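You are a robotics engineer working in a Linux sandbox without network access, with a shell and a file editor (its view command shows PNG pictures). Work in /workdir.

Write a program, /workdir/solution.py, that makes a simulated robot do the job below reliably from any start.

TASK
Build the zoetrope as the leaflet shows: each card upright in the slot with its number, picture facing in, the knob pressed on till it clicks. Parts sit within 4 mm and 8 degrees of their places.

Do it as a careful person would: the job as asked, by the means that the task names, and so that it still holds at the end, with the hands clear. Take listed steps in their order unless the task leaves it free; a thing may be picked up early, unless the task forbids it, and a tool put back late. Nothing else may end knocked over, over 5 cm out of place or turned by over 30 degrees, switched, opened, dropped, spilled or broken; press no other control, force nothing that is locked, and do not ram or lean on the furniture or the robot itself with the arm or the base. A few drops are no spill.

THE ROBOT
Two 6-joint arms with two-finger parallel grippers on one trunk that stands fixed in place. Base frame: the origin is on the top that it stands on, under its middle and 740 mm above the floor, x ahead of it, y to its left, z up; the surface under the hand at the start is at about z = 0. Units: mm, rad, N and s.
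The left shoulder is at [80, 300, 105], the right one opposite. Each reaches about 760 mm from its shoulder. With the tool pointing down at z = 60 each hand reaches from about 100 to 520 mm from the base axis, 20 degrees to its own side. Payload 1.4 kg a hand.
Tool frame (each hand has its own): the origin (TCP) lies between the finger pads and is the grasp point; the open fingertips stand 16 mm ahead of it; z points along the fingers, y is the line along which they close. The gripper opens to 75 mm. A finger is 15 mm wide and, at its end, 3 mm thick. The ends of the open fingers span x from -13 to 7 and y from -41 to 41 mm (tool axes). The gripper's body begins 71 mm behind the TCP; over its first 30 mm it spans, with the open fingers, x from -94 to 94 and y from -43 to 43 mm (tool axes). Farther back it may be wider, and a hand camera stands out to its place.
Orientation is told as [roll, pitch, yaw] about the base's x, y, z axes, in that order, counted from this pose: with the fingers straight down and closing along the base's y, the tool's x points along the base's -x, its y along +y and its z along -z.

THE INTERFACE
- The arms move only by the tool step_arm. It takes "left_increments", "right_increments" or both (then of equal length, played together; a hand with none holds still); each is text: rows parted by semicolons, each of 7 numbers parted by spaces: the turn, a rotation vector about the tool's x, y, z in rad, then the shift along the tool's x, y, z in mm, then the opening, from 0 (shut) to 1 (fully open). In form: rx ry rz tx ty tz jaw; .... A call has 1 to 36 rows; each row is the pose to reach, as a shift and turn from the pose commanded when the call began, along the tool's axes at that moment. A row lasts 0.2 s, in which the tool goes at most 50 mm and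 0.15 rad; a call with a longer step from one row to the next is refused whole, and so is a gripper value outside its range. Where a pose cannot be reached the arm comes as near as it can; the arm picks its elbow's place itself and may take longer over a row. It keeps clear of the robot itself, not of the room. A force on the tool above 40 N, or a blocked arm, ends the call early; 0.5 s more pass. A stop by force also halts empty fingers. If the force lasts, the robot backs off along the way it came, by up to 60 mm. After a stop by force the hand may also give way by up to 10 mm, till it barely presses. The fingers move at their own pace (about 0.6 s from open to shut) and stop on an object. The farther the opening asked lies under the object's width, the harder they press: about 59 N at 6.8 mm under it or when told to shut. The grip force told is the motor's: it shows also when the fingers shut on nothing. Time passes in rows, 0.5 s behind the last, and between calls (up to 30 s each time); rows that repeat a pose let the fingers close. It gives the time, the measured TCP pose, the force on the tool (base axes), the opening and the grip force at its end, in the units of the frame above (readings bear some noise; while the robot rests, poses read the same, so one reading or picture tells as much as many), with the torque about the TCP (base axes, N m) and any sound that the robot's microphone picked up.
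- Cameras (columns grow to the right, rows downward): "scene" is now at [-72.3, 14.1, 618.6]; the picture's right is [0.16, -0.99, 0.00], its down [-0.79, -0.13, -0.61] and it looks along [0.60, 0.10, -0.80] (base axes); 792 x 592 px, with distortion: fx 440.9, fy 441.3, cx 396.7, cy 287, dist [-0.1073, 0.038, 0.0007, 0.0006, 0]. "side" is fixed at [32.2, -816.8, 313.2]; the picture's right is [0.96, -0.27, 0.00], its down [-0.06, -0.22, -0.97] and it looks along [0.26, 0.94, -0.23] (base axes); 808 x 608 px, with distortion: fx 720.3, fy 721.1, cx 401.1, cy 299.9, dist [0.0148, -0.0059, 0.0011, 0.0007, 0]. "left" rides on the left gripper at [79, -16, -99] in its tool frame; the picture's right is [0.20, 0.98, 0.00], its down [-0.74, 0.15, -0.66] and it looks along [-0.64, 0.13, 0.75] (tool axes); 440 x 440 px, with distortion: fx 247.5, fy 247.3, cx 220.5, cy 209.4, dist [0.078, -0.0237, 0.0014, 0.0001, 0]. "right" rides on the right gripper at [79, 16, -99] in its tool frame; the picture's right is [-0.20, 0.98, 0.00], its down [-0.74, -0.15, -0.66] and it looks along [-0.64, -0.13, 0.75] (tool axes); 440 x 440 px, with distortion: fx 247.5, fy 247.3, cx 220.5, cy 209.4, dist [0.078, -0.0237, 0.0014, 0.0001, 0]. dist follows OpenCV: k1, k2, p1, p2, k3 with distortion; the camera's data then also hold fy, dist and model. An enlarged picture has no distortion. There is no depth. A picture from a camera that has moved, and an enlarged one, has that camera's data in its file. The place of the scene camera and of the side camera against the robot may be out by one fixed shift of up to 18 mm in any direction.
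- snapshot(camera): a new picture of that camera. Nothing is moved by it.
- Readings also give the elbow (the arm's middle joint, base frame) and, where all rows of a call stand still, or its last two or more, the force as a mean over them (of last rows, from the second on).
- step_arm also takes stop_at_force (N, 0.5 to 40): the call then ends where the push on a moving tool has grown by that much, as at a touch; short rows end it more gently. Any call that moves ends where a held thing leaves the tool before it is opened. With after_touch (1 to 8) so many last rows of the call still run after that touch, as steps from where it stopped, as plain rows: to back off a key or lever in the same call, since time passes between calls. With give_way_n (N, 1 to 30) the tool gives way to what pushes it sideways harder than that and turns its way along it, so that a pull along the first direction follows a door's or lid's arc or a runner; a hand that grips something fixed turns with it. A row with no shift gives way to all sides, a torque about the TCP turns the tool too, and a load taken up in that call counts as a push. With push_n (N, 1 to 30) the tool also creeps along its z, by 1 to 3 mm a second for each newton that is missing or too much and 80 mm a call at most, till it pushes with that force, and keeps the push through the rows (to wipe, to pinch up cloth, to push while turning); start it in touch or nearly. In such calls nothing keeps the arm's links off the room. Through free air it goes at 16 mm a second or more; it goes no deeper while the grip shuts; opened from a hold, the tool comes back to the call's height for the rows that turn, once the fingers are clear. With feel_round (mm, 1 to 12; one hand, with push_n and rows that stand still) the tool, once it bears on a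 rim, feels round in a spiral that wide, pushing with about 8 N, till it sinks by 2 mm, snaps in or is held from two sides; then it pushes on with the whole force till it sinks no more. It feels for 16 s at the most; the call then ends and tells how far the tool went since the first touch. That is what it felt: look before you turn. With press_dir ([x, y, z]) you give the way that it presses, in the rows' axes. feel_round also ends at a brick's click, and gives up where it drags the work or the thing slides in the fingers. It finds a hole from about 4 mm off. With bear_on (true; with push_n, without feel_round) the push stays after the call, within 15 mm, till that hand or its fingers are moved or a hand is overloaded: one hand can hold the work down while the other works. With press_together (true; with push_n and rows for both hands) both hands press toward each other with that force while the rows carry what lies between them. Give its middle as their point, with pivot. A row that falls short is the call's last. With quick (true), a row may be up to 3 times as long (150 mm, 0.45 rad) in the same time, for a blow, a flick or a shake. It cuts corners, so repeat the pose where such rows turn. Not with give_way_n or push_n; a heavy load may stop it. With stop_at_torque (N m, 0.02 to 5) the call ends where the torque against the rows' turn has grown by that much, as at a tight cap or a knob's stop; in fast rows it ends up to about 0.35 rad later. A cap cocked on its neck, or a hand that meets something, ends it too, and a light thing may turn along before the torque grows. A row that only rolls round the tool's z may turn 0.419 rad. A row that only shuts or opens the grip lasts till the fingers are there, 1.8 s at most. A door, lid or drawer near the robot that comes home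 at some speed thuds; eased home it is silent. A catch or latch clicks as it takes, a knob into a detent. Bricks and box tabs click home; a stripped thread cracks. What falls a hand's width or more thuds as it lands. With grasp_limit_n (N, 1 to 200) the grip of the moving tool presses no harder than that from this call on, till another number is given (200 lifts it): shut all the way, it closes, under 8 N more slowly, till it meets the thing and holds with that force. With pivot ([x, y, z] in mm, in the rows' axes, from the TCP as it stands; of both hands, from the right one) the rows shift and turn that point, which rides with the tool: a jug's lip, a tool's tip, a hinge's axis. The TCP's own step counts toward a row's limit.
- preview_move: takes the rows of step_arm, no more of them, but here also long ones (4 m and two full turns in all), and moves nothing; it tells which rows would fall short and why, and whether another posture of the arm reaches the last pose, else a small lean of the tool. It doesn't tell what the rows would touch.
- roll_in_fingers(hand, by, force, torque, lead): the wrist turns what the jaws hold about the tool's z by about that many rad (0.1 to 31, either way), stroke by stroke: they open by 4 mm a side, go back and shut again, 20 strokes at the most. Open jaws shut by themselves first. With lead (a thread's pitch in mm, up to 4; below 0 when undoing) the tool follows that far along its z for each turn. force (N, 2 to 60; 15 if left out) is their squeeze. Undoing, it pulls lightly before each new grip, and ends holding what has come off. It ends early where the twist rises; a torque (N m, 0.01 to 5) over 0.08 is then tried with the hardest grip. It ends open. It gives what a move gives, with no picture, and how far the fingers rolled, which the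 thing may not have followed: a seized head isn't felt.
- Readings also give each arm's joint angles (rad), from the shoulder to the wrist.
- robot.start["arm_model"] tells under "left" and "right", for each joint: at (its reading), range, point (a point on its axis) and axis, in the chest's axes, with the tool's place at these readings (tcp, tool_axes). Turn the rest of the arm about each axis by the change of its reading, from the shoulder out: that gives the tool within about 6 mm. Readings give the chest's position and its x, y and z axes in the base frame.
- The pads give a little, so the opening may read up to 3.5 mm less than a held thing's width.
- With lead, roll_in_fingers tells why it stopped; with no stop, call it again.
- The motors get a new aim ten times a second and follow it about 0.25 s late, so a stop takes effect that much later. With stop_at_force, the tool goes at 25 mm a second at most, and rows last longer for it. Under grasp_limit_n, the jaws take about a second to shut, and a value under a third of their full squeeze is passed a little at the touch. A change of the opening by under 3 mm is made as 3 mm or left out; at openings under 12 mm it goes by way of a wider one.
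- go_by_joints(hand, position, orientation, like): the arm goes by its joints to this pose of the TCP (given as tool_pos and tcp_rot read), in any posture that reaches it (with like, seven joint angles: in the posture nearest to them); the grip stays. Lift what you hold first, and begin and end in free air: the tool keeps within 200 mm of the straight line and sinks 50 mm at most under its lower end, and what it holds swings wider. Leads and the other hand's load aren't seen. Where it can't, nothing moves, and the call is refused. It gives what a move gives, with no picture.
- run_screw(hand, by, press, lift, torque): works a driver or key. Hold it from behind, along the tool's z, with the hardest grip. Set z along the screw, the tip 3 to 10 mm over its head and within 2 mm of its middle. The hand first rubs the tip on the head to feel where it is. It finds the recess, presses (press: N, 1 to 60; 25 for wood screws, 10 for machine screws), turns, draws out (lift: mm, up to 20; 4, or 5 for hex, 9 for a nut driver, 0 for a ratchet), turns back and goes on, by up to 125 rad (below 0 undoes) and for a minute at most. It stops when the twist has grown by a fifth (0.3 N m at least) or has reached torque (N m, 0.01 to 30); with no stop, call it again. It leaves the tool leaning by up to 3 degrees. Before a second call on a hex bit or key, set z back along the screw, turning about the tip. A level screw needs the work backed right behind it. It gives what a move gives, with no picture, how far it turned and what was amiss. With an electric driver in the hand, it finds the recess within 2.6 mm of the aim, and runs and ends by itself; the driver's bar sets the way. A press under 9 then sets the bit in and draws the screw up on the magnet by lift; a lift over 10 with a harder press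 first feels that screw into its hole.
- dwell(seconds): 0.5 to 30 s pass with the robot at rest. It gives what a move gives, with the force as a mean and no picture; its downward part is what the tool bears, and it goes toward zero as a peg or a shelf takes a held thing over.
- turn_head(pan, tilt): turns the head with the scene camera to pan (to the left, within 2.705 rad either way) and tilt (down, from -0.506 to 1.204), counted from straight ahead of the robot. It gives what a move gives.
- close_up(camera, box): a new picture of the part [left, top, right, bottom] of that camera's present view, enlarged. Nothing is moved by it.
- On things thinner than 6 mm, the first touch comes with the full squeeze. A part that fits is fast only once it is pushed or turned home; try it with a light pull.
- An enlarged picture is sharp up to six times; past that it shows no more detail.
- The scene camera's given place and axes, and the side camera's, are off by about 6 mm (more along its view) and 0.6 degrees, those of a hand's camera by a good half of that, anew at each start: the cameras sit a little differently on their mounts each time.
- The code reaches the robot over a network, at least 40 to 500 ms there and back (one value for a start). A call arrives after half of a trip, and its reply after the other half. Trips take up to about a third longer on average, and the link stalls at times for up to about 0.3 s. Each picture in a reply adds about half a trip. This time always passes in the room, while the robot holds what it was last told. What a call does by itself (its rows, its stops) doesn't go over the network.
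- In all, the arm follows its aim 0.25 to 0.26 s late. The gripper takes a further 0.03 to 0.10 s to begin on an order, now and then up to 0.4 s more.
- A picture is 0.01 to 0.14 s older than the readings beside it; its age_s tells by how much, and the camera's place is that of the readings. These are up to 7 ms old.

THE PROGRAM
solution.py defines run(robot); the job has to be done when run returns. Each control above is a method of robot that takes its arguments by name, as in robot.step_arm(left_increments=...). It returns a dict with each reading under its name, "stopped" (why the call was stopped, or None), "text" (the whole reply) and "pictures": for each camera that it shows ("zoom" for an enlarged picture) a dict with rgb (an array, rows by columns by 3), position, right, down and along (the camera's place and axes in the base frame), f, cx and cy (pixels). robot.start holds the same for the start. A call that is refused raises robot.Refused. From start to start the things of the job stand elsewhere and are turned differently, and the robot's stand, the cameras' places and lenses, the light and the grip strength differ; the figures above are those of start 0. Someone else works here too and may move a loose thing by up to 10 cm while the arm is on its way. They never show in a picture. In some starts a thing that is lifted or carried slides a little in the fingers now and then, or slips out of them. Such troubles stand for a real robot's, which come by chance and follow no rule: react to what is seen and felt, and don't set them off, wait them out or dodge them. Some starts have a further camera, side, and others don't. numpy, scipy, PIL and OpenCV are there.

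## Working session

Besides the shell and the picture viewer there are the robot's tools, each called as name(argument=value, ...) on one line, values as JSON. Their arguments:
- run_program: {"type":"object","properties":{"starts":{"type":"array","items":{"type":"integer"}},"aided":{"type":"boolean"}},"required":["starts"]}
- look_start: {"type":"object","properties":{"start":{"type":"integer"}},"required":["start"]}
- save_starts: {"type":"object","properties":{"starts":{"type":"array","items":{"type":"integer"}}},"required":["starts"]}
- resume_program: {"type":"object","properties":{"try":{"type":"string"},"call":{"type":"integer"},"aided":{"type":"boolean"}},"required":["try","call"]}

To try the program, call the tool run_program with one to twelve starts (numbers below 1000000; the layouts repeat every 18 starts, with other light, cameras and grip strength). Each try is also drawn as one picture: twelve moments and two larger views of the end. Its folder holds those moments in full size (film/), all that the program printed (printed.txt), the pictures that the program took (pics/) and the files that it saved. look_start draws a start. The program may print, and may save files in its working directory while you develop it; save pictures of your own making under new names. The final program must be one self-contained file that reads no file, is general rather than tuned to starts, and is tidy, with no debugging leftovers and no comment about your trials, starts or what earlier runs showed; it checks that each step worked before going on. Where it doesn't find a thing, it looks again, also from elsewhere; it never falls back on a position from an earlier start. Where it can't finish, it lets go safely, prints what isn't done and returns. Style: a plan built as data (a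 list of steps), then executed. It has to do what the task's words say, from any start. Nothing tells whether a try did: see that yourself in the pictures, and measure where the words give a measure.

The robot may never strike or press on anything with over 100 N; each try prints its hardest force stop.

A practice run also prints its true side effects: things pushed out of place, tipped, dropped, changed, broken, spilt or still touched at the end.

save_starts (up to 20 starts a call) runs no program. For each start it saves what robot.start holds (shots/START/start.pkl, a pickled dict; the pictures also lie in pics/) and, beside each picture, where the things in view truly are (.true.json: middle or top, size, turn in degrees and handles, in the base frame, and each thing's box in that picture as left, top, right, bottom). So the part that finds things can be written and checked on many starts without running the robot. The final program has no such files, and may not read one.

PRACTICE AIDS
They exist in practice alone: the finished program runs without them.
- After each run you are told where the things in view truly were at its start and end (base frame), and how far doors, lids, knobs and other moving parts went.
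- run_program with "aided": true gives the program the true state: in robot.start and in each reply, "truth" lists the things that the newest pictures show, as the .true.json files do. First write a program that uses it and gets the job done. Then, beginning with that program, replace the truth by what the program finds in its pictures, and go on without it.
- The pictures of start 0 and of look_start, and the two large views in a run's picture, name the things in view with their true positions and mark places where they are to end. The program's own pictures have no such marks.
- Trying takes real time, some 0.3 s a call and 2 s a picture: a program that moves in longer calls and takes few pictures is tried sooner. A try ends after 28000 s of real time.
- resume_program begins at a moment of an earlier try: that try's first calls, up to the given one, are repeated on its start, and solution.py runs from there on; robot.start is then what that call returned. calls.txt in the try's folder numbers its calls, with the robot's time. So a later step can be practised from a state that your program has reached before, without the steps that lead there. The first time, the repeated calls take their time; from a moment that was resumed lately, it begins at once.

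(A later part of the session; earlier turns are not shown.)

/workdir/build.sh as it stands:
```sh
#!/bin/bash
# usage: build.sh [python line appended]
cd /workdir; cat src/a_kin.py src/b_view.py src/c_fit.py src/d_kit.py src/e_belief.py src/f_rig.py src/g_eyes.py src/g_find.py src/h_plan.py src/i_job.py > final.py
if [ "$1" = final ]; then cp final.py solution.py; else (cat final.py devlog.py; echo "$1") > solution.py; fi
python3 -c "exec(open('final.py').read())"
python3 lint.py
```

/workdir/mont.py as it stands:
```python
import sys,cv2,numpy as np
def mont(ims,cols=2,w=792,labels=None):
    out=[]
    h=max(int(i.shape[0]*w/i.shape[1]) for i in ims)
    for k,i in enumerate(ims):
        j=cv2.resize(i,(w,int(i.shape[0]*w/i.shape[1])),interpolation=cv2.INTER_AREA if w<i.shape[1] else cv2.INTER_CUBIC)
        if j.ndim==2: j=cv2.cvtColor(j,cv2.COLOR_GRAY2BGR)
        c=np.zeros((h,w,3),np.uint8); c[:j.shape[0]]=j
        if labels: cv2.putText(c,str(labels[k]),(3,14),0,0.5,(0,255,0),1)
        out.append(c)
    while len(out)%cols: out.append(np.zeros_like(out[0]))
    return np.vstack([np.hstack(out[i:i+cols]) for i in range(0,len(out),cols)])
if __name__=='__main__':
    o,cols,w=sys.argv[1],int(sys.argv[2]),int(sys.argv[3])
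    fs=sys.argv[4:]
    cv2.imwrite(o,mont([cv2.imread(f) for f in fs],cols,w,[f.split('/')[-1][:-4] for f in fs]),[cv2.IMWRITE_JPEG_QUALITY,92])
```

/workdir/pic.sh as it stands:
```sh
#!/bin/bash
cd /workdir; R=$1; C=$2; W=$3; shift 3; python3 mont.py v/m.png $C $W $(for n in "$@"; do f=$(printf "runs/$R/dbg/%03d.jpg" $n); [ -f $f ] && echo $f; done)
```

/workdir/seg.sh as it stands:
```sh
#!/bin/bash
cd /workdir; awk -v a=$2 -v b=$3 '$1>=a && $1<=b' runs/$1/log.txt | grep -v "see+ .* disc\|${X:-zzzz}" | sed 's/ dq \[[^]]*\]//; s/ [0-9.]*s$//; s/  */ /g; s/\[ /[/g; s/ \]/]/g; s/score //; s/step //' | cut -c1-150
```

```bash
cd /workdir && grep "DROPP\|FOUND\|PICK\|DRAG\|PRINT\|CLOSER\|PUTDOWN\|REORIENT \| grip\|CRASH\|STOP\|in hand\|SAVED" runs/051_*/log.txt | cut -c1-190
```

```text
568 PICK washer left  cost 5.2 lean 25 at [250.5 142.3  11.9] q [-0.7 -0.3  2.5  0.5  0.1  0.2] to [358.9  32.2 132.7] [-0.7  0.2  1.5  1.  -0.   0. ]
573  grip left 0 -> 18.7 34.5
575  in hand [-0.4  0.2  2. ] r[-0.1  0.3  0.1]
575 DROPPING washer 1 13
576 PRINT put the washer on the spindle: dropped on purpose
577  grip left 13.0 -> 13.0 0.1
579 REFOUND left 0.89 washer [224.5 150.9  13.9] tilt 0 yaw -0
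579 PICK washer left  cost 6.3 lean 25 at [224.2 150.9  10. ] q [-0.8 -0.4  2.5  0.6  0.2  0.6] to [358.8  32.2 132.7] [-0.7  0.2  1.5  1.  -0.   0. ]
584  grip left 0 -> 18.4 35.2
586  in hand [-0.6  0.1 -1.1] r[ 0.2  0.2 -0.2]
597  grip left 31.7 -> 31.7 0.0
599 SAVED 22 real 1092 sim 693 cpu 7
599 PICK knob left  cost 4.9 lean 30 at [253.7  87.3  10.3] q [-0.9 -0.2  2.4  0.4  0.2  0.4] to [358.8  32.3 140.7] [-0.7  0.2  1.5  0.9 -0.   0. ]
604  grip left 0 -> 23.4 34.5
606  in hand [ 1.  -0.7  2. ] r[-1.1 -0.2 -0.1]
617  grip left 0 -> 23.0 58.0
621  grip left 36.0 -> 36.0 0.1
623 SAVED 23 real 1172 sim 721 cpu 10
629 SAVED 24 real 1181 sim 721 cpu 13
```

```bash
cd /workdir && ./build.sh "RESUME='/workdir/runs/038_start1818/state_21.pkl'; FIRST=22; DROPS['washer']=0.35"
```

```text
unused: [] lines 2747 longest 152
```

resume_program(try="038_start1818", call=568)

```text
start 1818: the program ran to its end; ended at 1141 s after 119 calls; force stops 0; side effects: none; picture: runs/052_start1818/film.png
truly, at the start (base frame, mm): bearing collar middle [144.0, 96.0, 6.0], turned -127.0 degrees; slotted disc middle [237.0, 359.0, 27.0], turned 148.0 degrees; spacer sleeve middle [509.0, 364.0, 26.0], turned 141.0 degrees; picture card middle [260.0, -105.0, 41.0], turned -90.0 degrees; picture card middle [260.0, -177.0, 41.0], turned -90.0 degrees; picture card middle [260.0, -249.0, 41.0], turned -90.0 degrees; picture card middle [260.0, -321.0, 41.0], turned -90.0 degrees; picture card middle [355.0, -105.0, 41.0], turned -90.0 degrees; picture card middle [355.0, -177.0, 41.0], turned -90.0 degrees; picture card middle [355.0, -249.0, 41.0], turned -90.0 degrees; picture card middle [355.0, -321.0, 41.0], turned -90.0 degrees; picture card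 middle [450.0, -105.0, 41.0], turned -90.0 degrees; picture card middle [450.0, -177.0, 41.0], turned -90.0 degrees; picture card middle [450.0, -249.0, 41.0], turned -90.0 degrees; picture card middle [450.0, -321.0, 41.0], turned -90.0 degrees; top ring middle [435.0, 220.0, 22.0], turned -90.0 degrees
truly, at the end (base frame, mm): slotted disc middle [360.0, 30.0, 65.0], turned 140.0 degrees; spacer sleeve middle [360.0, 30.0, 98.0], turned 177.0 degrees; picture card middle [404.0, 82.0, 83.0], turned -40.0 degrees; picture card middle [297.0, 6.0, 83.0], turned 110.0 degrees; picture card middle [412.0, -14.0, 83.0], turned -130.0 degrees; picture card middle [308.0, 74.0, 83.0], turned 50.0 degrees; picture card middle [349.0, -37.0, 83.0], turned 170.0 degrees; picture card middle [337.0, 94.0, 83.0], turned 20.0 degrees; picture card middle [427.0, 18.0, 83.0], turned -100.0 degrees; picture card middle [317.0, -22.0, 83.0], turned 140.0 degrees; picture card middle [384.0, -34.0, 83.0], turned -160.0 degrees; picture card middle [295.0, 41.0, 83.0], turned 80.0 degrees; picture card middle [424.0, 53.0, 83.0], turned -70.0 degrees; picture card middle [372.0, 97.0, 83.0], turned -10.0 degrees; top ring middle [360.0, 30.0, 121.0], turned -100.0 degrees; thrust washer middle [312.0, 73.0, 14.0], turned 142.0 degrees
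```

```bash
cd /workdir && grep "DROPP\|FOUND\|PICK\|DRAG\|PRINT\|CLOSER\|PUTDOWN\|REORIENT \| grip\|CRASH\|STOP\|in hand\|SAVED" runs/052_*/log.txt | cut -c1-190
```

```text
568 PICK washer left  cost 5.2 lean 25 at [250.5 142.3  11.9] q [-0.7 -0.3  2.5  0.5  0.1  0.2] to [358.9  32.2 132.7] [-0.7  0.2  1.5  1.  -0.   0. ]
573  grip left 0 -> 18.7 34.1
575  in hand [-0.4  0.2  1.5] r[-0.1  0.2  0.2]
575 DROPPING washer 3 13
576 PRINT put the washer on the spindle: dropped on purpose
577  grip left 13.0 -> 13.0 0.1
580 REFOUND left 0.74 washer [306.8  83.1  14.1] tilt 0 yaw -0
583 CLOSER True washer [306.8  83.7  14.6] tilt 0 yaw 0
583 DRAG washer left cost 10.8 at [-6.   5.9  7.2] by [-16.8  62.8   0. ] tool z [ 0.2 -0.4 -0.9]
596 REFOUND left 0.70 washer [306.9  78.4  13.8] tilt 0 yaw -0
599 CLOSER True washer [306.1  78.9  15. ] tilt 0 yaw 0
599 DRAG washer left cost 22.0 at [-6.   5.9  7.2] by [-16.8  62.8   0. ] tool z [ 0.4 -0.2 -0.9]
611 REFOUND left 0.70 washer [310.7  77.   14.3] tilt 0 yaw -0
614 CLOSER True washer [310.2  75.7  15.1] tilt 0 yaw 0
615 PRINT put the washer on the spindle: the washer lies where no hand can take it
621 REFOUND scene 0.61 washer [309.3  74.4  15.7] tilt 0 yaw -0
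624 CLOSER True washer [310.2  74.7  14.8] tilt 0 yaw -0
625 PRINT put the washer on the spindle: the washer lies where no hand can take it
639 REFOUND scene 0.60 washer [309.5  74.4  15.3] tilt 0 yaw -0
642 CLOSER True washer [310.1  74.7  14.7] tilt 0 yaw 0
644 PRINT put the washer on the spindle: the washer lies where no hand can take it
650 REFOUND scene 0.61 washer [309.5  74.5  15.3] tilt 0 yaw -0
653 CLOSER True washer [310.1  74.7  14.8] tilt 0 yaw 0
654 PRINT put the washer on the spindle: the washer lies where no hand can take it
660 REFOUND scene 0.61 washer [309.5  74.4  15.4] tilt 0 yaw -0
663 CLOSER True washer [310.   74.7  15. ] tilt 0 yaw 0
664 PRINT put the washer on the spindle: the washer lies where no hand can take it
670 REFOUND scene 0.61 washer [309.4  74.3  15.8] tilt 0 yaw -0
673 CLOSER True washer [310.1  74.6  15.1] tilt 0 yaw 0
674 PRINT put the washer on the spindle: the washer lies where no hand can take it
680 REFOUND scene 0.62 washer [309.6  74.4  15.3] tilt 0 yaw -0
683 CLOSER True washer [309.8  74.6  15.3] tilt 0 yaw 0
684 PRINT put the washer on the spindle: the washer lies where no hand can take it
684 SAVED 22 real 847 sim 1140 cpu 412
684 PRINT Not done: put the washer on the spindle; press the knob on till it clicks; check the finished zoetrope
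```

```bash
cd /workdir && ./seg.sh 052_start1818 583 611 | grep -v "see+\|board" | cut -c1-170; ./pic.sh 052_start1818 4 380 583 585 587 589 591 596 601 603 605 607 611 614
```

```text
583 see left washer 0.73/0.69 n 133 sur 3.3 [-1.8 2.2 2.3] [-0.2 -0.3 -0.1]
583 CLOSER True washer [306.8 83.7 14.6] tilt 0 yaw 0
583 DRAG washer left cost 10.8 at [-6. 5.9 7.2] by [-16.8 62.8 0.] tool z [0.2 -0.4 -0.9]
584 drive right by [-16.5 -473.5 29.1] short [-0.3 -0.2 1.4] F [-0.1, 3.5, -2.8] w 74.9
585 drive left by [67.6 -34.5 -19.6] short [0.1 -1. 0.2] F [-3.9, 1.7, -0.8] w 0.4
586 see left washer 0.76/0.74 n 126 sur 0.5 [-1. 0.6 1.4] [0.2 0.5 -0.]
587 drive left by [6.5 -12.6 -24.3] short [-1. 0.4 -0.7] F [-2.3, 1.5, 2.8] w 0.4
588 see left washer 0.59/0.61 n 87 sur 1.9 [-1.5 -1.3 1.3] [-0.3 0. 0.]
589 drive left by [-17.8 63.6 -5.4] short [-0.3 -0.1 0.5] F [2.8, -2.0, 0.1] w 0.4
590 drive left by [0.1 0.2 45.1] short [-0.1 -0.5 0.3] F [-1.4, 0.1, -1.4] w 0.4
591 see left stand 0.80/0.80 n 44 sur 0.8 [-0. 1.9 1.] [0. 0.1 0.2]
596 see left washer 0.74/0.70 n 127 sur 0.3 [0.4 -0.2 -0.5] [-0.1 -0.5 -0.]
596 REFOUND left 0.70 washer [306.9 78.4 13.8] tilt 0 yaw -0
597 drive left by [-60. -21.4 6.4] short [-1.5 1. -0.4] F [-3.3, 2.7, -1.6] w 74.9
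598 see left stand 0.84/0.84 n 65 sur 0.6 [0.3 -1.6 -1.1] [-0. -0.2 -0.1]
599 see left washer 0.70/0.64 n 133 sur 0.8 [-1.2 0.9 1.8] [-0.4 -0.2 -0.]
599 CLOSER True washer [306.1 78.9 15.] tilt 0 yaw 0
599 DRAG washer left cost 22.0 at [-6. 5.9 7.2] by [-16.8 62.8 0.] tool z [0.4 -0.2 -0.9]
600 drive left by [59.9 -42.2 -18.8] short [1.3 -1.5 1.3] F [-1.1, 2.7, -1.6] w 0.7
601 see left washer 0.71/0.70 n 111 sur 0.1 [0.3 -0.5 0.5] [0.2 0.2 0.]
602 drive left by [13.6 -9.2 -23.8] short [-0.4 0.8 -0.1] F [-1.5, 0.2, 0.5] w 0.7
603 see left washer 0.58/0.57 n 70 sur 4.2 [1.3 -2.1 -0.] [0. 0.5 0.1]
604 drive left by [-14.7 63.1 -5.] short [0.4 0.7 0.1] F [3.5, -2.0, 0.1] w 0.7
605 drive left by [0.1 0.4 45.1] short [0.7 -0.4 0.5] F [-0.8, -0.2, -3.3] w 0.7
606 see left stand 0.40/0.31 n 30 sur 20.3 [-4.1 9.5 -5.4] [0.8 0.6 0.2]
611 see left washer 0.72/0.70 n 113 sur 0.1 [0. 0. 0.] [0. -0.3 -0.]
611 REFOUND left 0.70 washer [310.7 77. 14.3] tilt 0 yaw -0
```

View /workdir/v/m.png

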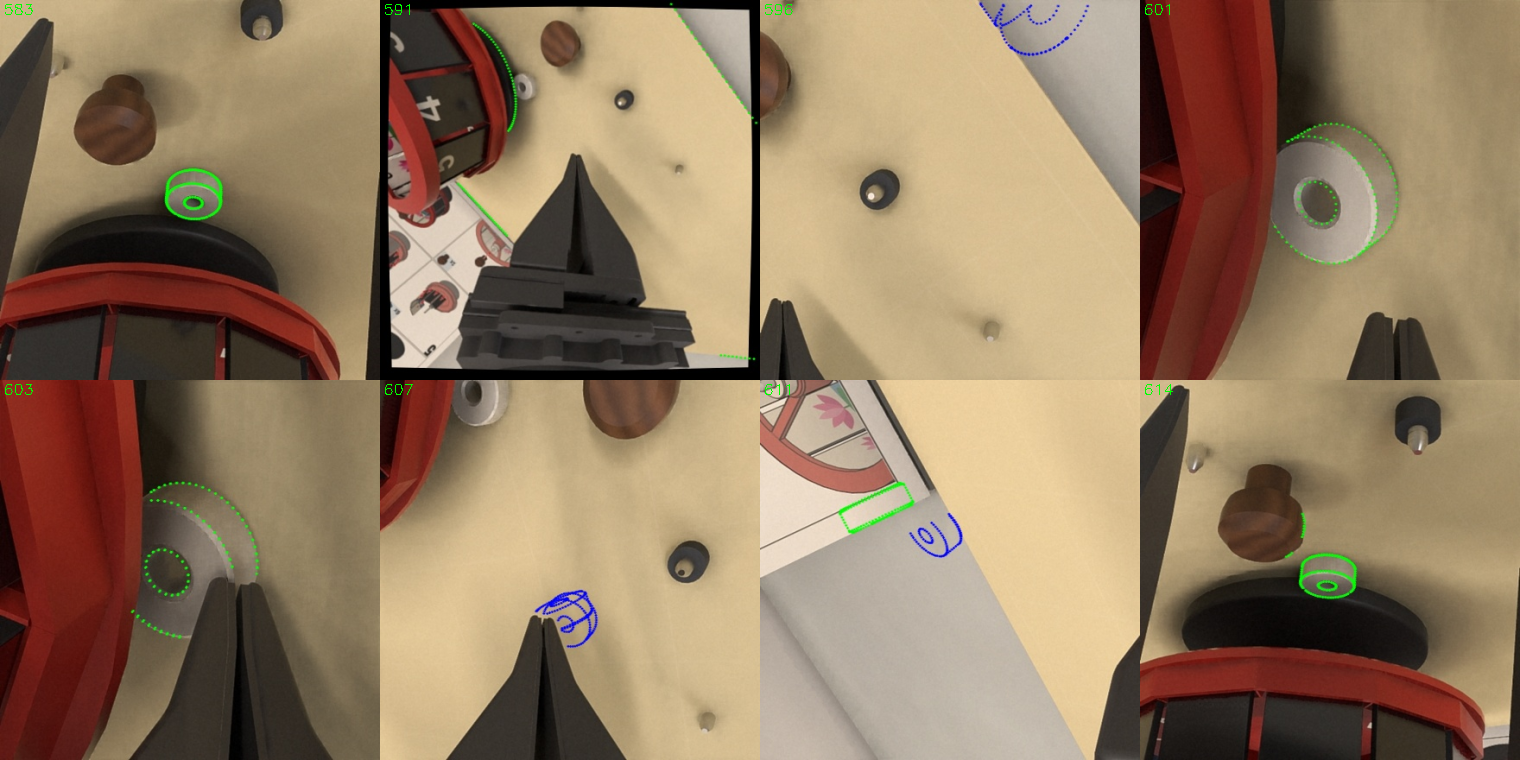

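```bash
cd /workdir && ls && grep -n "def upper_points" -A22 src/h_plan.py && grep -n "def presses_on" -A50 src/h_plan.py && grep -n "upper_points\|presses_on" src/*.py
```

```text
bak
build.sh
devlog.py
e.py
e1.py
e2.py
e3.py
e4.py
ed.py
endpics.py
final.py
ins.py
lg.sh
lint.py
mc0.txt
mc1.txt
mont.py
off.py
pic.sh
pics
probe.py
runs
seg.sh
shots
slide.py
solution.py
src
start0
sum.sh
t1.py
t10.py
t100.py
t101.py
t102.py
t11.py
t12.py
t13.py
t14.py
t15.py
t16.py
t17.py
t18.py
t19.py
t2.py
t20.py
t3.py
t4.py
t40.py
t41.py
t5.py
t6.py
t7.py
t8.py
t9.py
t_cal.py
t_lf.py
t_loc.py
t_mc.py
t_see.py
t_sl.py
t_sl2.py
t_sl3.py
t_w.py
v
x1.py
x2.py
x3.py
x4.py
x5.py
x6.py
xlib.py
87:def upper_points(name, pose):
88-    """Some points on the upper face of a part."""
89-    if name in CARDS:
90-        return block([math.copysign(CARD_THICK / 2, pose[2, 0])], (-10, 0, 10), (8, 20, 31, 42, 54))
91-    cloud = PARTS[name].shape.cloud
92-    top = cloud[cloud @ pose[2, :3] > (cloud @ pose[2, :3]).max() - 0.7]
93-    return (0.85 * top + 0.15 * top.mean(0))[::1 + len(top) // 16]
94-
95-
96-def nudges_of(name, side):
97-    """Ways to hold the fingertips behind the top of a card in the disc, ready to push it inward."""
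98-    fingertips = np.linspace(block((-6.7, 5.4), (-2.8, 2.8), [17.2]), block((-30.4, 5.4), (-7.7, 7.7), [-10]), 28).reshape(-1, 3)
99-    for turn, lean, roll in product(ROUND, LEANS[3:11], np.radians(range(-90, 91, 30))):
100-        R = turn[:3, :3] @ tool_axes(0, lean) @ rot(EZ * roll)
101-        X = fingertips @ R.T
102-        level = X[:, 2].min() + 7
103-        x, y, _ = min(X[X[:, 2] < level], key=lambda point: point[0])
104-        overhang = x - X[X[:, 2] < level + 6, 0].min()
105-        tool = SLOTS[name] @ frame(R, (CARD_THICK / 2 + NUDGE - x, -y, CARD_HEIGHT - level))
106-        yield Grasp("disc", side, tool, cost=2 * lean ** 2 + overhang, presses=True)
107-
108-
109-def presses_on(name, side, pose, points):
109:def presses_on(name, side, pose, points):
110-    """Ways to bear with the fingertips on some points of a part."""
111-    shape = PARTS[name].shape
112-    for turn, (lean, aside) in product(ROUND[::2], ((0, 0), (0.3, 0), (0.6, 0), (-0.3, 0), (-0.6, 0), (0, 0.5), (0, -0.5))):
113-        R = turn[:3, :3] @ rot(EX * aside) @ tool_axes(0, lean)
114-        tip = min(FINGERTIP @ R.T, key=lambda corner: corner[2]) if lean else R @ FINGERTIP.mean(0)
115-        for point in points:
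116-            cost = 5 * (lean ** 2 + aside ** 2) + abs(point[1]) / 6 + abs(point[2] - shape.middle[2]) / 15
117-            yield Grasp(name, side, inv(pose) @ frame(R, apply(pose, point) - tip), cost=cost, presses=True)
118-
119-
120-def turned_away(grasp, goal):
121-    """How far (0..1) a card at a goal hides its picture from the other hand, whose camera guides it."""
122-    shown = goal[:3, 0] @ unit(goal[:3, 3] - FOOT[other(grasp.side)])
123-    return np.clip(1 - 3 * shown, 0, 1) if grasp.name in CARDS else 0.0
124-
125-
126-def free_length(name, tool):
127-    """How far over a held part's foot the spindle may reach without meeting the hand."""
128-    heights = np.arange(0, 150, 2.0)
129-    X = apply(inv(tool), np.outer(heights, EZ))
130-    return heights[np.min([solid.distance(X) for solid in hand_shape(PARTS[name].width).solids], 0) < 6].min(initial=150)
131-
132-
133-class Planner(Finder):
134-    """Chooses hands, grasps and places to put things."""
135-
136-    def __init__(self, robot):
137-        super().__init__(robot)
138-        self.failed_grasps = []
139-
140-    def slot(self, name):
141-        return self.at("disc") @ SLOTS[name]
142-
143-    def spindle_over(self, point):
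144-        """How far the spindle reaches over a point; nothing unless the point is on its axis."""
145-        x, y, z = apply(inv(self.at("stand")), point)
146-        return max(SPINDLE_TIP - z, 0.0) if math.hypot(x, y) < 12 else 0.0
147-
148-    def strain(self, side, T, width, cloud):
149-        """How awkward a pose is for a hand; infinite where it can't be taken."""
150-        q = self.belief.joints_for(side, T)
151-        if joint_margin(q) < 0.05 or q[2] < 0.6:
152-            return math.inf
153-        bodies = self.arm_bodies(side, q, width)[:4]
154-        rooms = (gap(bodies, cloud, 20) - 1, self.own_room(side, q, width) / 4, self.headroom(bodies[1:]) / 3 - 2)
155-        if min(rooms) <= 0 or self.headroom(bodies[:1]) < -1.2:
156-            return math.inf
157-        posture = 0.15 / joint_margin(q) + 0.3 / (q[2] - 0.5) + 0.6 * q[4] ** 2 + 0.3 * q[5] ** 2
158-        return posture + sum(3 / room for room in rooms) + 0.5 * max(0.7 - self.headroom(bodies[:1], 5), 0)
159-
src/h_plan.py:87:def upper_points(name, pose):
src/h_plan.py:109:def presses_on(name, side, pose, points):
src/h_plan.py:241:        presses = (grasp for side in self.empty_hands() for grasp in presses_on(name, side, pose, upper_points(name, pose)))
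src/i_job.py:439:        grasp = self.choose_touch(name, (grasp for side in self.empty_hands() for grasp in presses_on(name, side, pose, [top])))
```

```bash
cd /workdir && sed -n 160,420p src/h_plan.py
```

```text
    def rater(self, but=()):
        """A function for the strain of a grasp with its part at a pose and on the way down to it; it remembers its answers."""
        cloud, known = self.obstacles(("board", *but)), {}

        def rate(grasp, pose, rise):
            T = pose @ grasp.tool
            key = (grasp.side, rise, (T[:3].round(2) + 0.0).tobytes())
            if key not in known:
                known[key] = self.strain(grasp.side, raised(T, rise), grasp.opening, cloud)
                if known[key] < math.inf:
                    known[key] += self.strain(grasp.side, T, grasp.opening, cloud)
            return known[key]
        return rate

    def misgiving(self, hand, T):
        """A cost for trying again what has failed before."""
        return sum(2 + 3 * (stride(T, F) < 60) for side, F in self.failed_grasps if side == hand and math.dist(T[:3, 3], F[:3, 3]) < 40)

    def cost_to_take(self, grasp, pose, rate):
        T = pose @ grasp.tool
        if T[2, 2] > -0.6:
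            return math.inf
        return grasp.cost + rate(grasp, pose, 40) + 25 * T[2, 1] ** 2 * (not grasp.presses) + self.misgiving(grasp.side, T)

    def best_goal(self, grasp, goals, rate):
        """The cost of the easiest of a held part's allowed end poses, and that pose."""
        spindle = self.spindle_over(goals[0][:3, 3])
        if spindle and (abs(grasp.tool[2, 1]) > 0.6 or grasp.name == "knob" and grasp.tool[2, 2] > -0.55):
            return math.inf, goals[0]       # a finger covers the bore, or the hand is too slanted to press with
        drop = max(4.0, spindle - free_length(grasp.name, grasp.tool)) if spindle else 0.0
        rise = round(spindle - drop + 20) if spindle else 35
        costs = [rate(grasp, raised(goal, drop), rise) + drop / 15 + 6 * turned_away(grasp, goal) for goal in goals]
        return min(costs), goals[np.argmin(costs)]

    def choose(self, name, goals, start=None, rate=None):
        """The best grasp by which a part gets to one of the goals, or None. A held part has only its present grasp."""
        rate, grasps, ends = rate or self.rater([name]), [], {}
        if self.holder(name):
            grasp = Grasp(name, self.holder(name), inv(self.belief.place[name]))
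            grasp.cost, grasp.goal = self.best_goal(grasp, goals, rate)
            return cheapest([grasp])
        start = self.at(name) if start is None else start
        for side, over in product(self.empty_hands(), {False, PARTS[name].reversible}):
            for grasp, turn, lean in plain_grasps(name, side):
                cost = self.cost_to_take(grasp, start @ other_way_up(name) if over else start, rate)
                if cost < math.inf:
                    key = (side, lean) if len(goals) == len(ROUND) else len(ends)
                    if key not in ends:
                        onward, goal = self.best_goal(grasp, goals, rate)
                        ends[key] = (onward, goal @ turn)
                    grasps.append(replace(grasp, cost=cost + ends[key][0], goal=ends[key][1] @ inv(turn), turned_over=over))
        return cheapest(grasps)

    def choose_any(self, name):
        """The best grasp of a fallen card or an upturned knob, to be handed on."""
        rate, pose, grasps = self.rater([name]), self.at(name), []
        for side in self.empty_hands():
            grasps += card_grasps(name, side, pose) if name in CARDS else stem_grasps(side) * (name == "knob")
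        return cheapest(replace(grasp, cost=self.cost_to_take(grasp, pose, rate), goal=raised(pose, 60)) for grasp in grasps)

    def choose_touch(self, name, touches):
        """The best of some ways to put the fingertips to a part."""
        rate = self.rater([name])
        grasp = cheapest(replace(grasp, cost=self.cost_to_take(grasp, self.at(grasp.name), rate)) for grasp in touches)
        if not grasp:
            raise Trouble(f"no fingertip reaches the {name}")
        return grasp

    def choose_drag(self, name):
        """How to draw a part more into the open with the fingertips, or None."""
        pose, rate = self.at(name), self.rater([name])
        corners = apply(pose, np.vstack([solid.corners for solid in PARTS[name].shape.solids]))
        cloud = np.vstack([self.obstacles([name, "board"]), *(rod(a, b, r - 10, 9) for a, b, r in TRUNK)])
        shadow, ground = Solid([(x, y, z) for x, y, _ in corners for z in (-999, 999)]), corners[:, 2].min()
        cloud = cloud[(shadow.distance(cloud) < 130) & (cloud[:, 2] > ground + 3)]
        low = cloud[cloud[:, 2] < ground + 14]

        def room(shift):
            way = [shadow.distance(low - share * shift).min(initial=2) for share in np.linspace(0, 1, 12)]
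            return (shadow.distance(cloud - shift) - 0.3 * (cloud[:, 2] - ground)).min(initial=25) + 3 * (min(way) - way[0])

        presses = (grasp for side in self.empty_hands() for grasp in presses_on(name, side, pose, upper_points(name, pose)))
        presses = sorted((replace(grasp, cost=self.cost_to_take(grasp, pose, rate)) for grasp in presses), key=lambda grasp: grasp.cost)
        shifts = np.vstack([circle(far, 0, 24) for far in (25, 45, 65)])
        for shift in sorted(shifts, key=lambda shift: norm(shift) / 20 - room(shift))[:16]:
            way = [frame(None, share * shift) @ pose for share in (0.25, 0.5, 0.75, 1)]
            grasp = cheapest(replace(g, cost=g.cost + max(rate(g, T, 0) for T in way), goal=way[-1]) for g in presses[:40])
            if grasp and grasp.cost < 30:
                return grasp
        return None

    def turnings(self, name):
        """For each way that the disc may be turned: a card's slot (as a list of goals), the card's pose, and the rater of grasps."""
        now, cases = self.belief.place["disc"], []
        for turn in ROUND:
            self.belief.place["disc"] = now @ turn
            cases.append(([self.slot(name)], self.at(name), self.rater([name])))
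        self.belief.place["disc"] = now
        return cases

    def meeting(self, name, cases):
        """How the other hand takes a held part to bring it to a goal in one of the cases; the grasp's goal is where the hands meet."""
        giver, rate = self.holder(name), self.rater([name])
        given, taker = Grasp(name, giver, inv(self.belief.place[name])), other(giver)
        fingers, takes, options = points_of((given.tool, shape) for shape in (hand_shape(given.opening), self.arms[giver].camera)), [], []
        for take, _, _ in plain_grasps(name, taker):
            apart = gap([(take.tool, hand_shape(take.opening)), (take.tool, self.arms[taker].camera)], fingers)
            if apart > 8:
                takes.append(replace(take, cost=min(self.best_goal(take, goals, onward)[0] for goals, _, onward in cases) + 30 / apart))
        takes = sorted(takes, key=lambda take: take.cost)[:12]
        for point in block((230, 320), (-160, 0, 160), (170, 260)):
            risk = point[2] / 100 + 3 * (math.dist(point[:2], self.at("stand")[:2, 3]) < 150)
            for swing, lean, roll in product((-0.5, 0, 0.5), (0, 0.5, 1, 1.5), (-1.6, -0.8, 0, 0.8, 1.6)):
                pose = frame(tool_axes(bearing(point - FOOT[giver]) + swing, lean) @ rot(EZ * roll), point) @ inv(given.tool)
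                options += [replace(take, cost=take.cost + risk + rate(given, pose, 0) + rate(take, pose, 0), goal=pose)
                            for take in takes if joint_margin(self.belief.joints_for(taker, pose @ take.tool @ BACK)) > 0.15]
        options = [take for take in options if take.cost < math.inf]
        for take in sorted(options, key=lambda take: take.cost + self.misgiving(taker, take.goal @ take.tool)):
            first, second = (self.arm_bodies(g.side, self.belief.joints_for(g.side, take.goal @ g.tool)) for g in (given, take))
            if min(gap(first[2:], points_of(second)), gap(second[2:], points_of(first))) > 35:
                return take
        return None

    def free_spots(self, name):
        """Some level places with room about them, in easy reach of one hand and if it can be of both."""
        radius, X = PARTS[name].shape.radius, apply(self.at("board"), block(range(-240, 160, 20), range(-400, 401, 20), [0]))
        uneven = self.floor(X, radius + 15) != self.floor(X, -radius - 15)
        room = cKDTree(self.obstacles([name, "board"])[:, :2]).query(X[:, :2])[0] - radius
        reach = {side: np.linalg.norm((X - foot)[:, :2], axis=1) for side, foot in FOOT.items()}
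        near, far = reach.get(self.holder(name), np.minimum(*reach.values())), np.maximum(*reach.values())
        cost = 0.6 * np.abs(near - 290) + 0.4 * (far - 420).clip(0) + (230 - X[:, 0]).clip(0) + 300 * uneven - np.minimum(room, 90)
        spots = []
        for k in np.argsort(cost):
            if len(spots) < 4 and room[k] > 20 and all(math.dist(X[k], spot) > 90 for spot in spots):
                spots.append(X[k])
        return spots

    def lying_at(self, name, spot, R=np.eye(3)):
        """The poses of a part that lies at a spot in an attitude, turned any way."""
        return [self.lay(name, turn[:3, :3] @ R, spot, spot + 1000 * EZ) for turn in ROUND]

    def detour(self, name, goals):
        """A grasp that takes a part to a free spot, upright if it can be, from where it can be taken to a goal."""
        spots = self.free_spots(name)
        for spot in spots:
            grasp = self.choose(name, self.lying_at(name, spot))
            if grasp and self.choose(name, goals, grasp.goal):
                return grasp
        for spot in spots:
            grasps = filter(None, (self.choose(name, [T]) for T in self.lying_at(name, spot, self.at(name)[:3, :3])[::2]))
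            options = [(grasp.cost + onward.cost, grasp) for grasp in grasps for onward in [self.choose(name, goals, grasp.goal)] if onward]
            if options:
                return min(options, key=lambda option: option[0])[1]
        return self.choose_pinch(name, spots) if spots and PARTS[name].reversible and abs(self.at(name)[2, 2]) < 0.5 else None

    def choose_pinch(self, name, spots):
        """Any grasp at all that takes a lying bush to one of some spots, or None."""
        pose, rate = self.at(name), self.rater([name])
        grasps = [replace(g, cost=self.cost_to_take(g, pose, rate)) for side in self.empty_hands() for g in pinches_of(name, side, pose)]
        grasp = cheapest(replace(g, cost=g.cost + 20 * self.hidden(name, self.eye_at(g.side, raised(pose @ g.tool, 40))))
                         for g in grasps if g.cost < math.inf)
        if not grasp:
            return None
        onward, goal = self.best_goal(grasp, [T for spot in spots for T in self.lying_at(name, spot, pose[:3, :3])], rate)
        return cheapest([replace(grasp, cost=grasp.cost + onward, goal=goal)])

    def watch_from(self, side, point, busy):
        """Puts a hand where its camera sees a point from beside the other hand, and is clear of its `busy` poses."""
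        worker = other(side)
        postures = [q for q in (self.belief.joints_for(worker, T) for T in busy) if q is not None]
        postures += [(a + b) / 2 for a, b in zip(postures, postures[1:])]
        arm = points_of(body for q in (None, *postures) for body in self.arm_bodies(worker, q))
        cloud, mount = self.obstacles(["board"]), self.belief.place[side + " camera"]
        own_view = bearing(point - self.eye_at(worker, busy[-1]))

        def cost(T):
            strain, sight = self.strain(side, T, FULL_OPENING, cloud), point - apply(T, mount[:3, 3])
            if strain == math.inf or not 0.95 < unit(sight) @ (T @ mount)[:3, 2]:
                return math.inf
            apart = gap(self.arm_bodies(side, self.belief.joints_for(side, T))[:4], arm, 100)
            angle = abs(wrap(bearing(sight) - own_view, math.pi))
            return strain / 2 + (100 / max(apart, 1)) ** 2 + 2 * (angle - 1.15) ** 2 + norm(sight) / 200 - 2 * unit(sight)[2]

        best = min((T for _, T in self.viewpoints([side], point, (-0.6, -0.3, 0, 0.3, 0.6), (0.35, 0.55), (290, 350, 420))), key=cost)
        if cost(best) > 14:
            self.park(side)
        elif cost(self.at(side)) > cost(best) + 0.8 or math.dist(self.at(side + " camera")[:3, 3], point) < 260:
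            self.travel(side, best, FULL_OPENING)
```

```bash
cd /workdir && cat src/i_job.py | sed -n 1,330p
```

```text
# ---------------------------------------------------------------- taking and putting down

LIGHT_GRIP, GRIP_FORCE, FULL_GRIP = 8, 40, 200


class Handler(Planner):
    """Picks parts up and lets them go, and gets back to a safe state after trouble."""

    def __init__(self, robot):
        super().__init__(robot)
        self.astray = False         # whether the fingers have belied what the pictures seemed to show

    def lose(self, name, why):
        side = self.holder(name)
        if side:
            self.arms[side].held = None
            self.belief.attach(name, "board")
        self.belief.shape.pop(name, None)
        self.last_seen[name] = self.at(name)[:3, 3]
        raise Trouble(f"the {name} {why}")

    def miss(self, name, why):
        """Gives up on a part's place, unless it is in a hand, where `recover` checks on it."""
        if self.holder(name):
            raise Trouble(f"the {name} {why}")
        self.lose(name, why)

    def rise(self, side, height, **options):
        """Lifts a hand, and at least far enough for it and its load to be off the spindle."""
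        held = self.arms[side].held
        spindle = self.spindle_over(self.at(held)[:3, 3] if held else apply(self.at(side), PAD))
        self.line(side, raised(self.at(side), max(height, spindle + 14)), **options)

    def stand_by(self, side, busy):
        self.watch_from(other(side), apply(self.at("stand"), EZ * 110), busy)

    def reach_round(self, grasp, seen_by):
        """Brings the open fingers round a part, by sight. False if the part isn't there."""
        name, side, fingers = grasp.name, grasp.side, hand_shape(grasp.opening)
        _, across, ahead = (self.at(name) @ grasp.tool)[:3, :3].T
        in_air = bool(self.holder(name))
        away = -ahead if in_air else unit(EZ - across[2] * across)

        def over(height):
            T = self.at(name) @ grasp.tool
            return frame(None, away * (height + np.clip(0.7 - self.headroom([(T, fingers)]), 0, 2.5))) @ T

        pads = apply(over(0), PAD)
        body = apply(self.at(name), np.vstack([circle(PARTS[name].width / 2, z) for z in (0, PARTS[name].height)]))
        clear = max(((body - pads) @ away).max(), self.spindle_over(pads)) + 11
        self.travel(side, over(clear + 18), grasp.opening)
        idle = max(self.reply[side + "_ft_force"][2], 0)
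        for stage in range(5):
            if name not in self.look(side, *seen_by, frame_by=None if "disc" in seen_by else apply(self.at(name), PARTS[name].shape.cloud)):
                return False
            miss = (np.abs(apply(inv(self.at(side)) @ over(0), PAD) - PAD) / (2.0, 1.5, 3.0 if grasp.width == CARD_THICK else 1.3)).max()
            last = stage == 4 or self.reply[side + "_ft_force"][2] > idle + 9
            if miss < 1 + 1.5 * last:
                return True
            if last or self.headroom([(over(0), fingers)]) < -1:
                raise Trouble(f"the fingers don't get round the {name} that way")
            if stage:
                self.line(side, over(0), pace=12 if miss > 5 else 5, free=in_air)
            elif self.belief.deviation(side, name) < 2.5:
                self.line(side, over(clear), over(0), pace=14, free=in_air)
            else:
                self.line(side, over(clear), pace=14)

    def reach_for(self, grasp):
        name = grasp.name
        if not self.reach_round(grasp, ["disc", name] if self.belief.parent[name] == "disc" else [name, "board"]):
            self.miss(name, "is not where it was")

    def take(self, grasp):
        """Shuts a hand on a part."""
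        name, side, belief = grasp.name, grasp.side, self.belief
        self.reach_for(grasp)
        for press in (2, 0.5, -1):
            if grasp.by_edges:
                self.line(side, raised(self.at(name) @ grasp.tool, -press), pace=3, free=False, rest=2)
            self.grip(side, 0, grasp_limit_n=LIGHT_GRIP if grasp.by_edges else GRIP_FORCE)
            if self.arms[side].width < grasp.width + 0.5:
                break
        if abs(self.arms[side].width + 1.2 - grasp.width) > min(3, grasp.width / 2):
            self.astray = not grasp.by_edges
            self.miss(name, "was missed")
        giver, self.arms[side].held, self.arms[side].held_width = self.holder(name), name, grasp.width
        belief.attach(name, side)
        belief.loosen(name, doubt_of(0.04, 1.0) * (6 if grasp.by_edges else 1))
        if giver:
            self.open_hand(giver)

    def pick(self, name, grasp):
        side = grasp.side
        if grasp.turned_over:
            self.belief.shift(name, other_way_up(name))
        self.failed_grasps.append((side, self.at(name) @ grasp.tool))
        self.stand_by(side, [raised(T, rise) @ grasp.tool for T, rise in ((self.at(name), 0), (self.at(name), 60), (grasp.goal, 100), (grasp.goal, 0))])
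        self.take(grasp)
        low = self.at(side)
        self.rise(side, 30, pace=14, free=False, rest=0)
        self.check_hold(side)
        if grasp.width != CARD_THICK and not self.look(side, name):
            self.line(side, raised(low, 2), pace=10, free=False)
            self.lose(name, "doesn't show in the fingers")
        self.failed_grasps.pop()
        self.spare_room = SPARE_ROOM

    def drag(self, grasp):
        """Draws a part along under the fingertips; where it ends has to be seen afresh."""
        name, side = grasp.name, grasp.side
        shift = (grasp.goal - self.at(name))[:3, 3]
        self.failed_grasps.append((side, self.at(name) @ grasp.tool))
        self.park(other(side))
        self.reach_for(grasp)
        start = raised(self.at(name) @ grasp.tool, -4)
        self.last_seen[name] = self.at(name)[:3, 3] + shift
        if name in CARDS:
            tip, foot = (apply(self.at(name), X)[:, 2].min() for X in (apply(grasp.tool, FINGERTIP), ANY_CARD.cloud))
            shift[2] -= min(tip - foot - CARD_THICK, 7)
        self.line(side, start, frame(None, shift) @ start, pace=4, free=False)
        self.rise(side, 45, pace=14, free=False)

    def pick_or_drag(self, name, grasp):
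        """Picks a part up, unless there is no grasp or only an awkward one and it can be drawn into the open."""
        awkward = not grasp or grasp.cost > (17 if name in CARDS else 27)
        drag = awkward and self.belief.parent[name] != "stand" and self.choose_drag(name)
        if drag:
            self.drag(drag)
        elif grasp:
            self.pick(name, grasp)
        else:
            self.last_seen[name], self.spare_room = self.at(name)[:3, 3], self.spare_room - 3
            self.withdraw()
            raise Trouble(f"the {name} lies where no hand can take it")

    def hand_over(self, name, cases):
        """Passes a part to the other hand, which takes it by its top. If that can't be, it is laid in the open to be taken anew."""
        giver, grasp = self.holder(name), self.meeting(name, cases)
        if not grasp:
            return self.set_aside(giver)
        self.park(grasp.side)
        self.travel(giver, self.hand_for(giver, grasp.goal))
        self.belief.loosen(name, self.slippage(name))
        for camera in (giver, "scene"):
            self.look(camera, name)
        self.failed_grasps.append((grasp.side, self.at(name) @ grasp.tool))
        self.take(grasp)
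        self.failed_grasps.pop()
        self.line(giver, self.at(giver) @ BACK, pace=14, free=False)
        self.check_hold(grasp.side)
        self.park(giver)

    def check_hold(self, side):
        arm = self.arms[side]
        if arm.width < 0.6 * arm.held_width - 0.8:
            self.lose(arm.held, "is not in the fingers")

    def hand_for(self, side, goal):
        return goal @ inv(self.belief.place[self.arms[side].held])

    def carry(self, side, *goals, **options):
        self.line(side, *(self.hand_for(side, goal) for goal in goals), **options)

    def open_hand(self, side):
        self.arms[side].held = None
        self.grip(side, min(self.arms[side].width + 13, FULL_OPENING))

    def let_go(self, side, parent, T, doubt):
        self.belief.put(self.arms[side].held, parent, T, doubt)
        self.open_hand(side)
        self.rise(side, 30, pace=20, rest=1, free=False)

    def put_down(self, side, goal):
        name = self.arms[side].held
        self.travel(side, self.hand_for(side, raised(goal, 28)))
        self.check_hold(side)
        self.sight(self.take_bearings(side), name, 0.5)
        self.look("scene", name)
        self.carry(side, raised(goal, 14), raised(goal, -1 - min(self.belief.deviation("board", name), 4)), pace=7, free=False)
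        self.let_go(side, "board", inv(self.at("board")) @ goal, doubt_of(0.03, 4))
        if not self.look(side, name):
            self.lose(name, "didn't stay where it was put")

    def set_aside(self, side):
        """Puts a held part down on a free spot, in the way that it rests best."""
        name = self.arms[side].held
        hanging = DOWN @ self.belief.place[name][:3, :3]
        resting = [rot(EY * s * math.pi / 2) for s in (-1, 1)] if name in CARDS else [np.eye(3)]
        for R, spot in product((*resting, hanging), self.free_spots(name)):
            grasp = self.choose(name, self.lying_at(name, spot, R))
            if grasp:
                return self.put_down(side, grasp.goal)
        raise Trouble(f"there is no room to put the {name} down")

    def fetch(self, name, goals):
        """Gets a part into a hand in a way that suits one of the goals, and gives that grasp."""
        for _ in range(6):
            if name in self.last_seen:
                self.find(name)
            side, grasp = self.holder(name), self.choose(name, goals)
            if not side:
                detour = not grasp and self.detour(name, goals)
                self.pick_or_drag(name, grasp or detour or self.choose_any(name))
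                if self.holder(name) and grasp:
                    return grasp
                if self.holder(name) and detour:
                    self.put_down(detour.side, detour.goal)
            elif grasp:
                return grasp
            elif self.arms[side].held_width == STEM:
                places = [goals] + [self.lying_at(name, spot) for spot in self.free_spots(name)]
                self.hand_over(name, [(place, None, self.rater([name])) for place in places])
            else:
                self.set_aside(side)
        raise Trouble(f"the {name} won't lie so that it can be taken")

    def recover(self):
        """Opens empty fingers and draws back a hand that is among the things, so that a step can begin again."""
        for side in sorted(SIDES, key=lambda side: bool(self.arms[side].held)):
            arm = self.arms[side]
            with suppress(Trouble):
                if arm.held:
                    self.check_hold(side)
            with suppress(Trouble, self.robot.Refused):
                if not arm.held and arm.jaw == 0:
                    self.open_hand(side)
                self.ease_off(side)
                if math.dist(*(self.at(hand)[:3, 3] for hand in SIDES)) < 80:
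                    self.line(side, self.at(side) @ BACK, pace=14, free=False)
                elif self.room(side, self.belief.joints[side], self.obstacles([arm.held]), arm.width) < 25:
                    self.rise(side, 35, pace=14, free=False)
            with suppress(self.robot.Refused):
                if not arm.in_step:
                    self.take_aim(side)

    def free_hands(self):
        for side in SIDES:
            if self.arms[side].held:
                self.set_aside(side)

    def withdraw(self):
        for side in sorted(SIDES, key=lambda side: -self.at(side)[2, 3]):
            with suppress(Trouble):
                self.park(side)
        for side in SIDES:
            self.park(side)


# ---------------------------------------------------------------- the steps

MOUTH = DISC_TOP - SLOT_FLOOR
IN_SLOT, ON_SEAT = doubt_of((0.04, 0.04, 0.02), (0.3, 1.2, 1.0)), doubt_of((0.01, 0.01, 0.05), (0.3, 0.3, 2.5))


def landmarks(name, wide=True):
    """What a part's place is gauged against. The largest comes first, since a small thing is easily mistaken."""
    marks = ["disc"] if name in CARDS else ["stand", *STACK[2 - (wide and name == "ring"):STACK.index(name)]]
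    return sorted(marks, key=lambda mark: -PARTS[mark].patch)


class Builder(Handler):
    """The steps of the job. Each checks its result, and can be run again after trouble."""

    def __init__(self, robot):
        super().__init__(robot)
        self.disturbed = set()

    def wake(self):
        """Clears the view, and finds how each hand's camera sits by its own fingers."""
        for side, arm in self.arms.items():
            self.take_aim(side, 40)
            for jaw in (FULL_OPENING, 16):
                if jaw != arm.jaw:
                    self.park(side, jaw=jaw)
                self.sight(self.picture(side, apply(self.at(side), hand_shape(arm.width).rows[:, :3]), 10), side, 0.45)

    def sees_stand(self, camera):
        """Looks at the board and the stand, or at the disc once that hides the stand."""
        hidden = self.belief.parent.get("disc") == "stand" and "disc" in self.belief.shape
        marks = ("board", "disc") if hidden else ("stand", "board")
        return any(set(self.look(camera, *marks)) - {"board"} for _ in range(3))

    def calibrate(self):
        """Ties each free arm to the board by a look at the stand, a steep one if the wrist allows."""
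        point, cloud = apply(self.at("stand"), EZ * 110), self.obstacles(["board"])

        def cost(side, T):
            low, near, flat = max(130 - T[2, 3], 0), 250 / math.dist(T[:3, 3], point), 8 * (T[2, 2] > -0.92)
            return self.strain(side, T, FULL_OPENING, cloud) + low + near + flat

        for side in self.empty_hands():
            self.travel_to_best(self.viewpoints([side], point, (-0.6, 0, 0.6), (0.3, 0.45, 0.6), (270, 330, 400, 470)), cost)
            if not self.sees_stand(side):
                raise Trouble(f"the {side} camera doesn't see the stand")

    def reorient(self):
        """Doubts what was learnt of the arms and of where things are, and checks it all by sight."""
        self.astray = False
        if "board" not in self.belief.shape:
            return
        self.withdraw()
        self.face(bearing(self.at("stand")[:3, 3]))
        self.belief.loosen("board", doubt_of((0, 0, 0.04), (15, 15, 0)))
        if not self.sees_stand("scene"):
            raise Trouble("the head's camera doesn't see the stand")
        for name in (*STACK, *CARDS):
            if name in self.belief.shape and self.belief.parent[name] == "board":
                self.sight(self.view_of("scene", name), name, 0.6)
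        for side in self.empty_hands():
            self.belief.loosen_arm(side, 3)
        self.calibrate()

    def find_parts(self):
        chart = self.chart("scene")
        for name in ("disc", "ring", "collar", "sleeve", "knob", "washer"):
            if name not in self.belief.shape:
                self.find(name, chart)
                chart = self.chart("scene") if PARTS[name].patch > 50 else chart

    def misfit(self, name, goal):
        """How far a part's foot is off a goal, in the goal's axes."""
        return (inv(goal) @ self.at(name))[:3, 3]

    def fell_into_place(self, name, parent, T, doubt):
        """Whether a part that went missing over its place is seen in it."""
        if name not in self.last_seen or math.dist(self.last_seen[name][:2], (self.at(parent) @ T)[:2, 3]) > 10:
            return False
```

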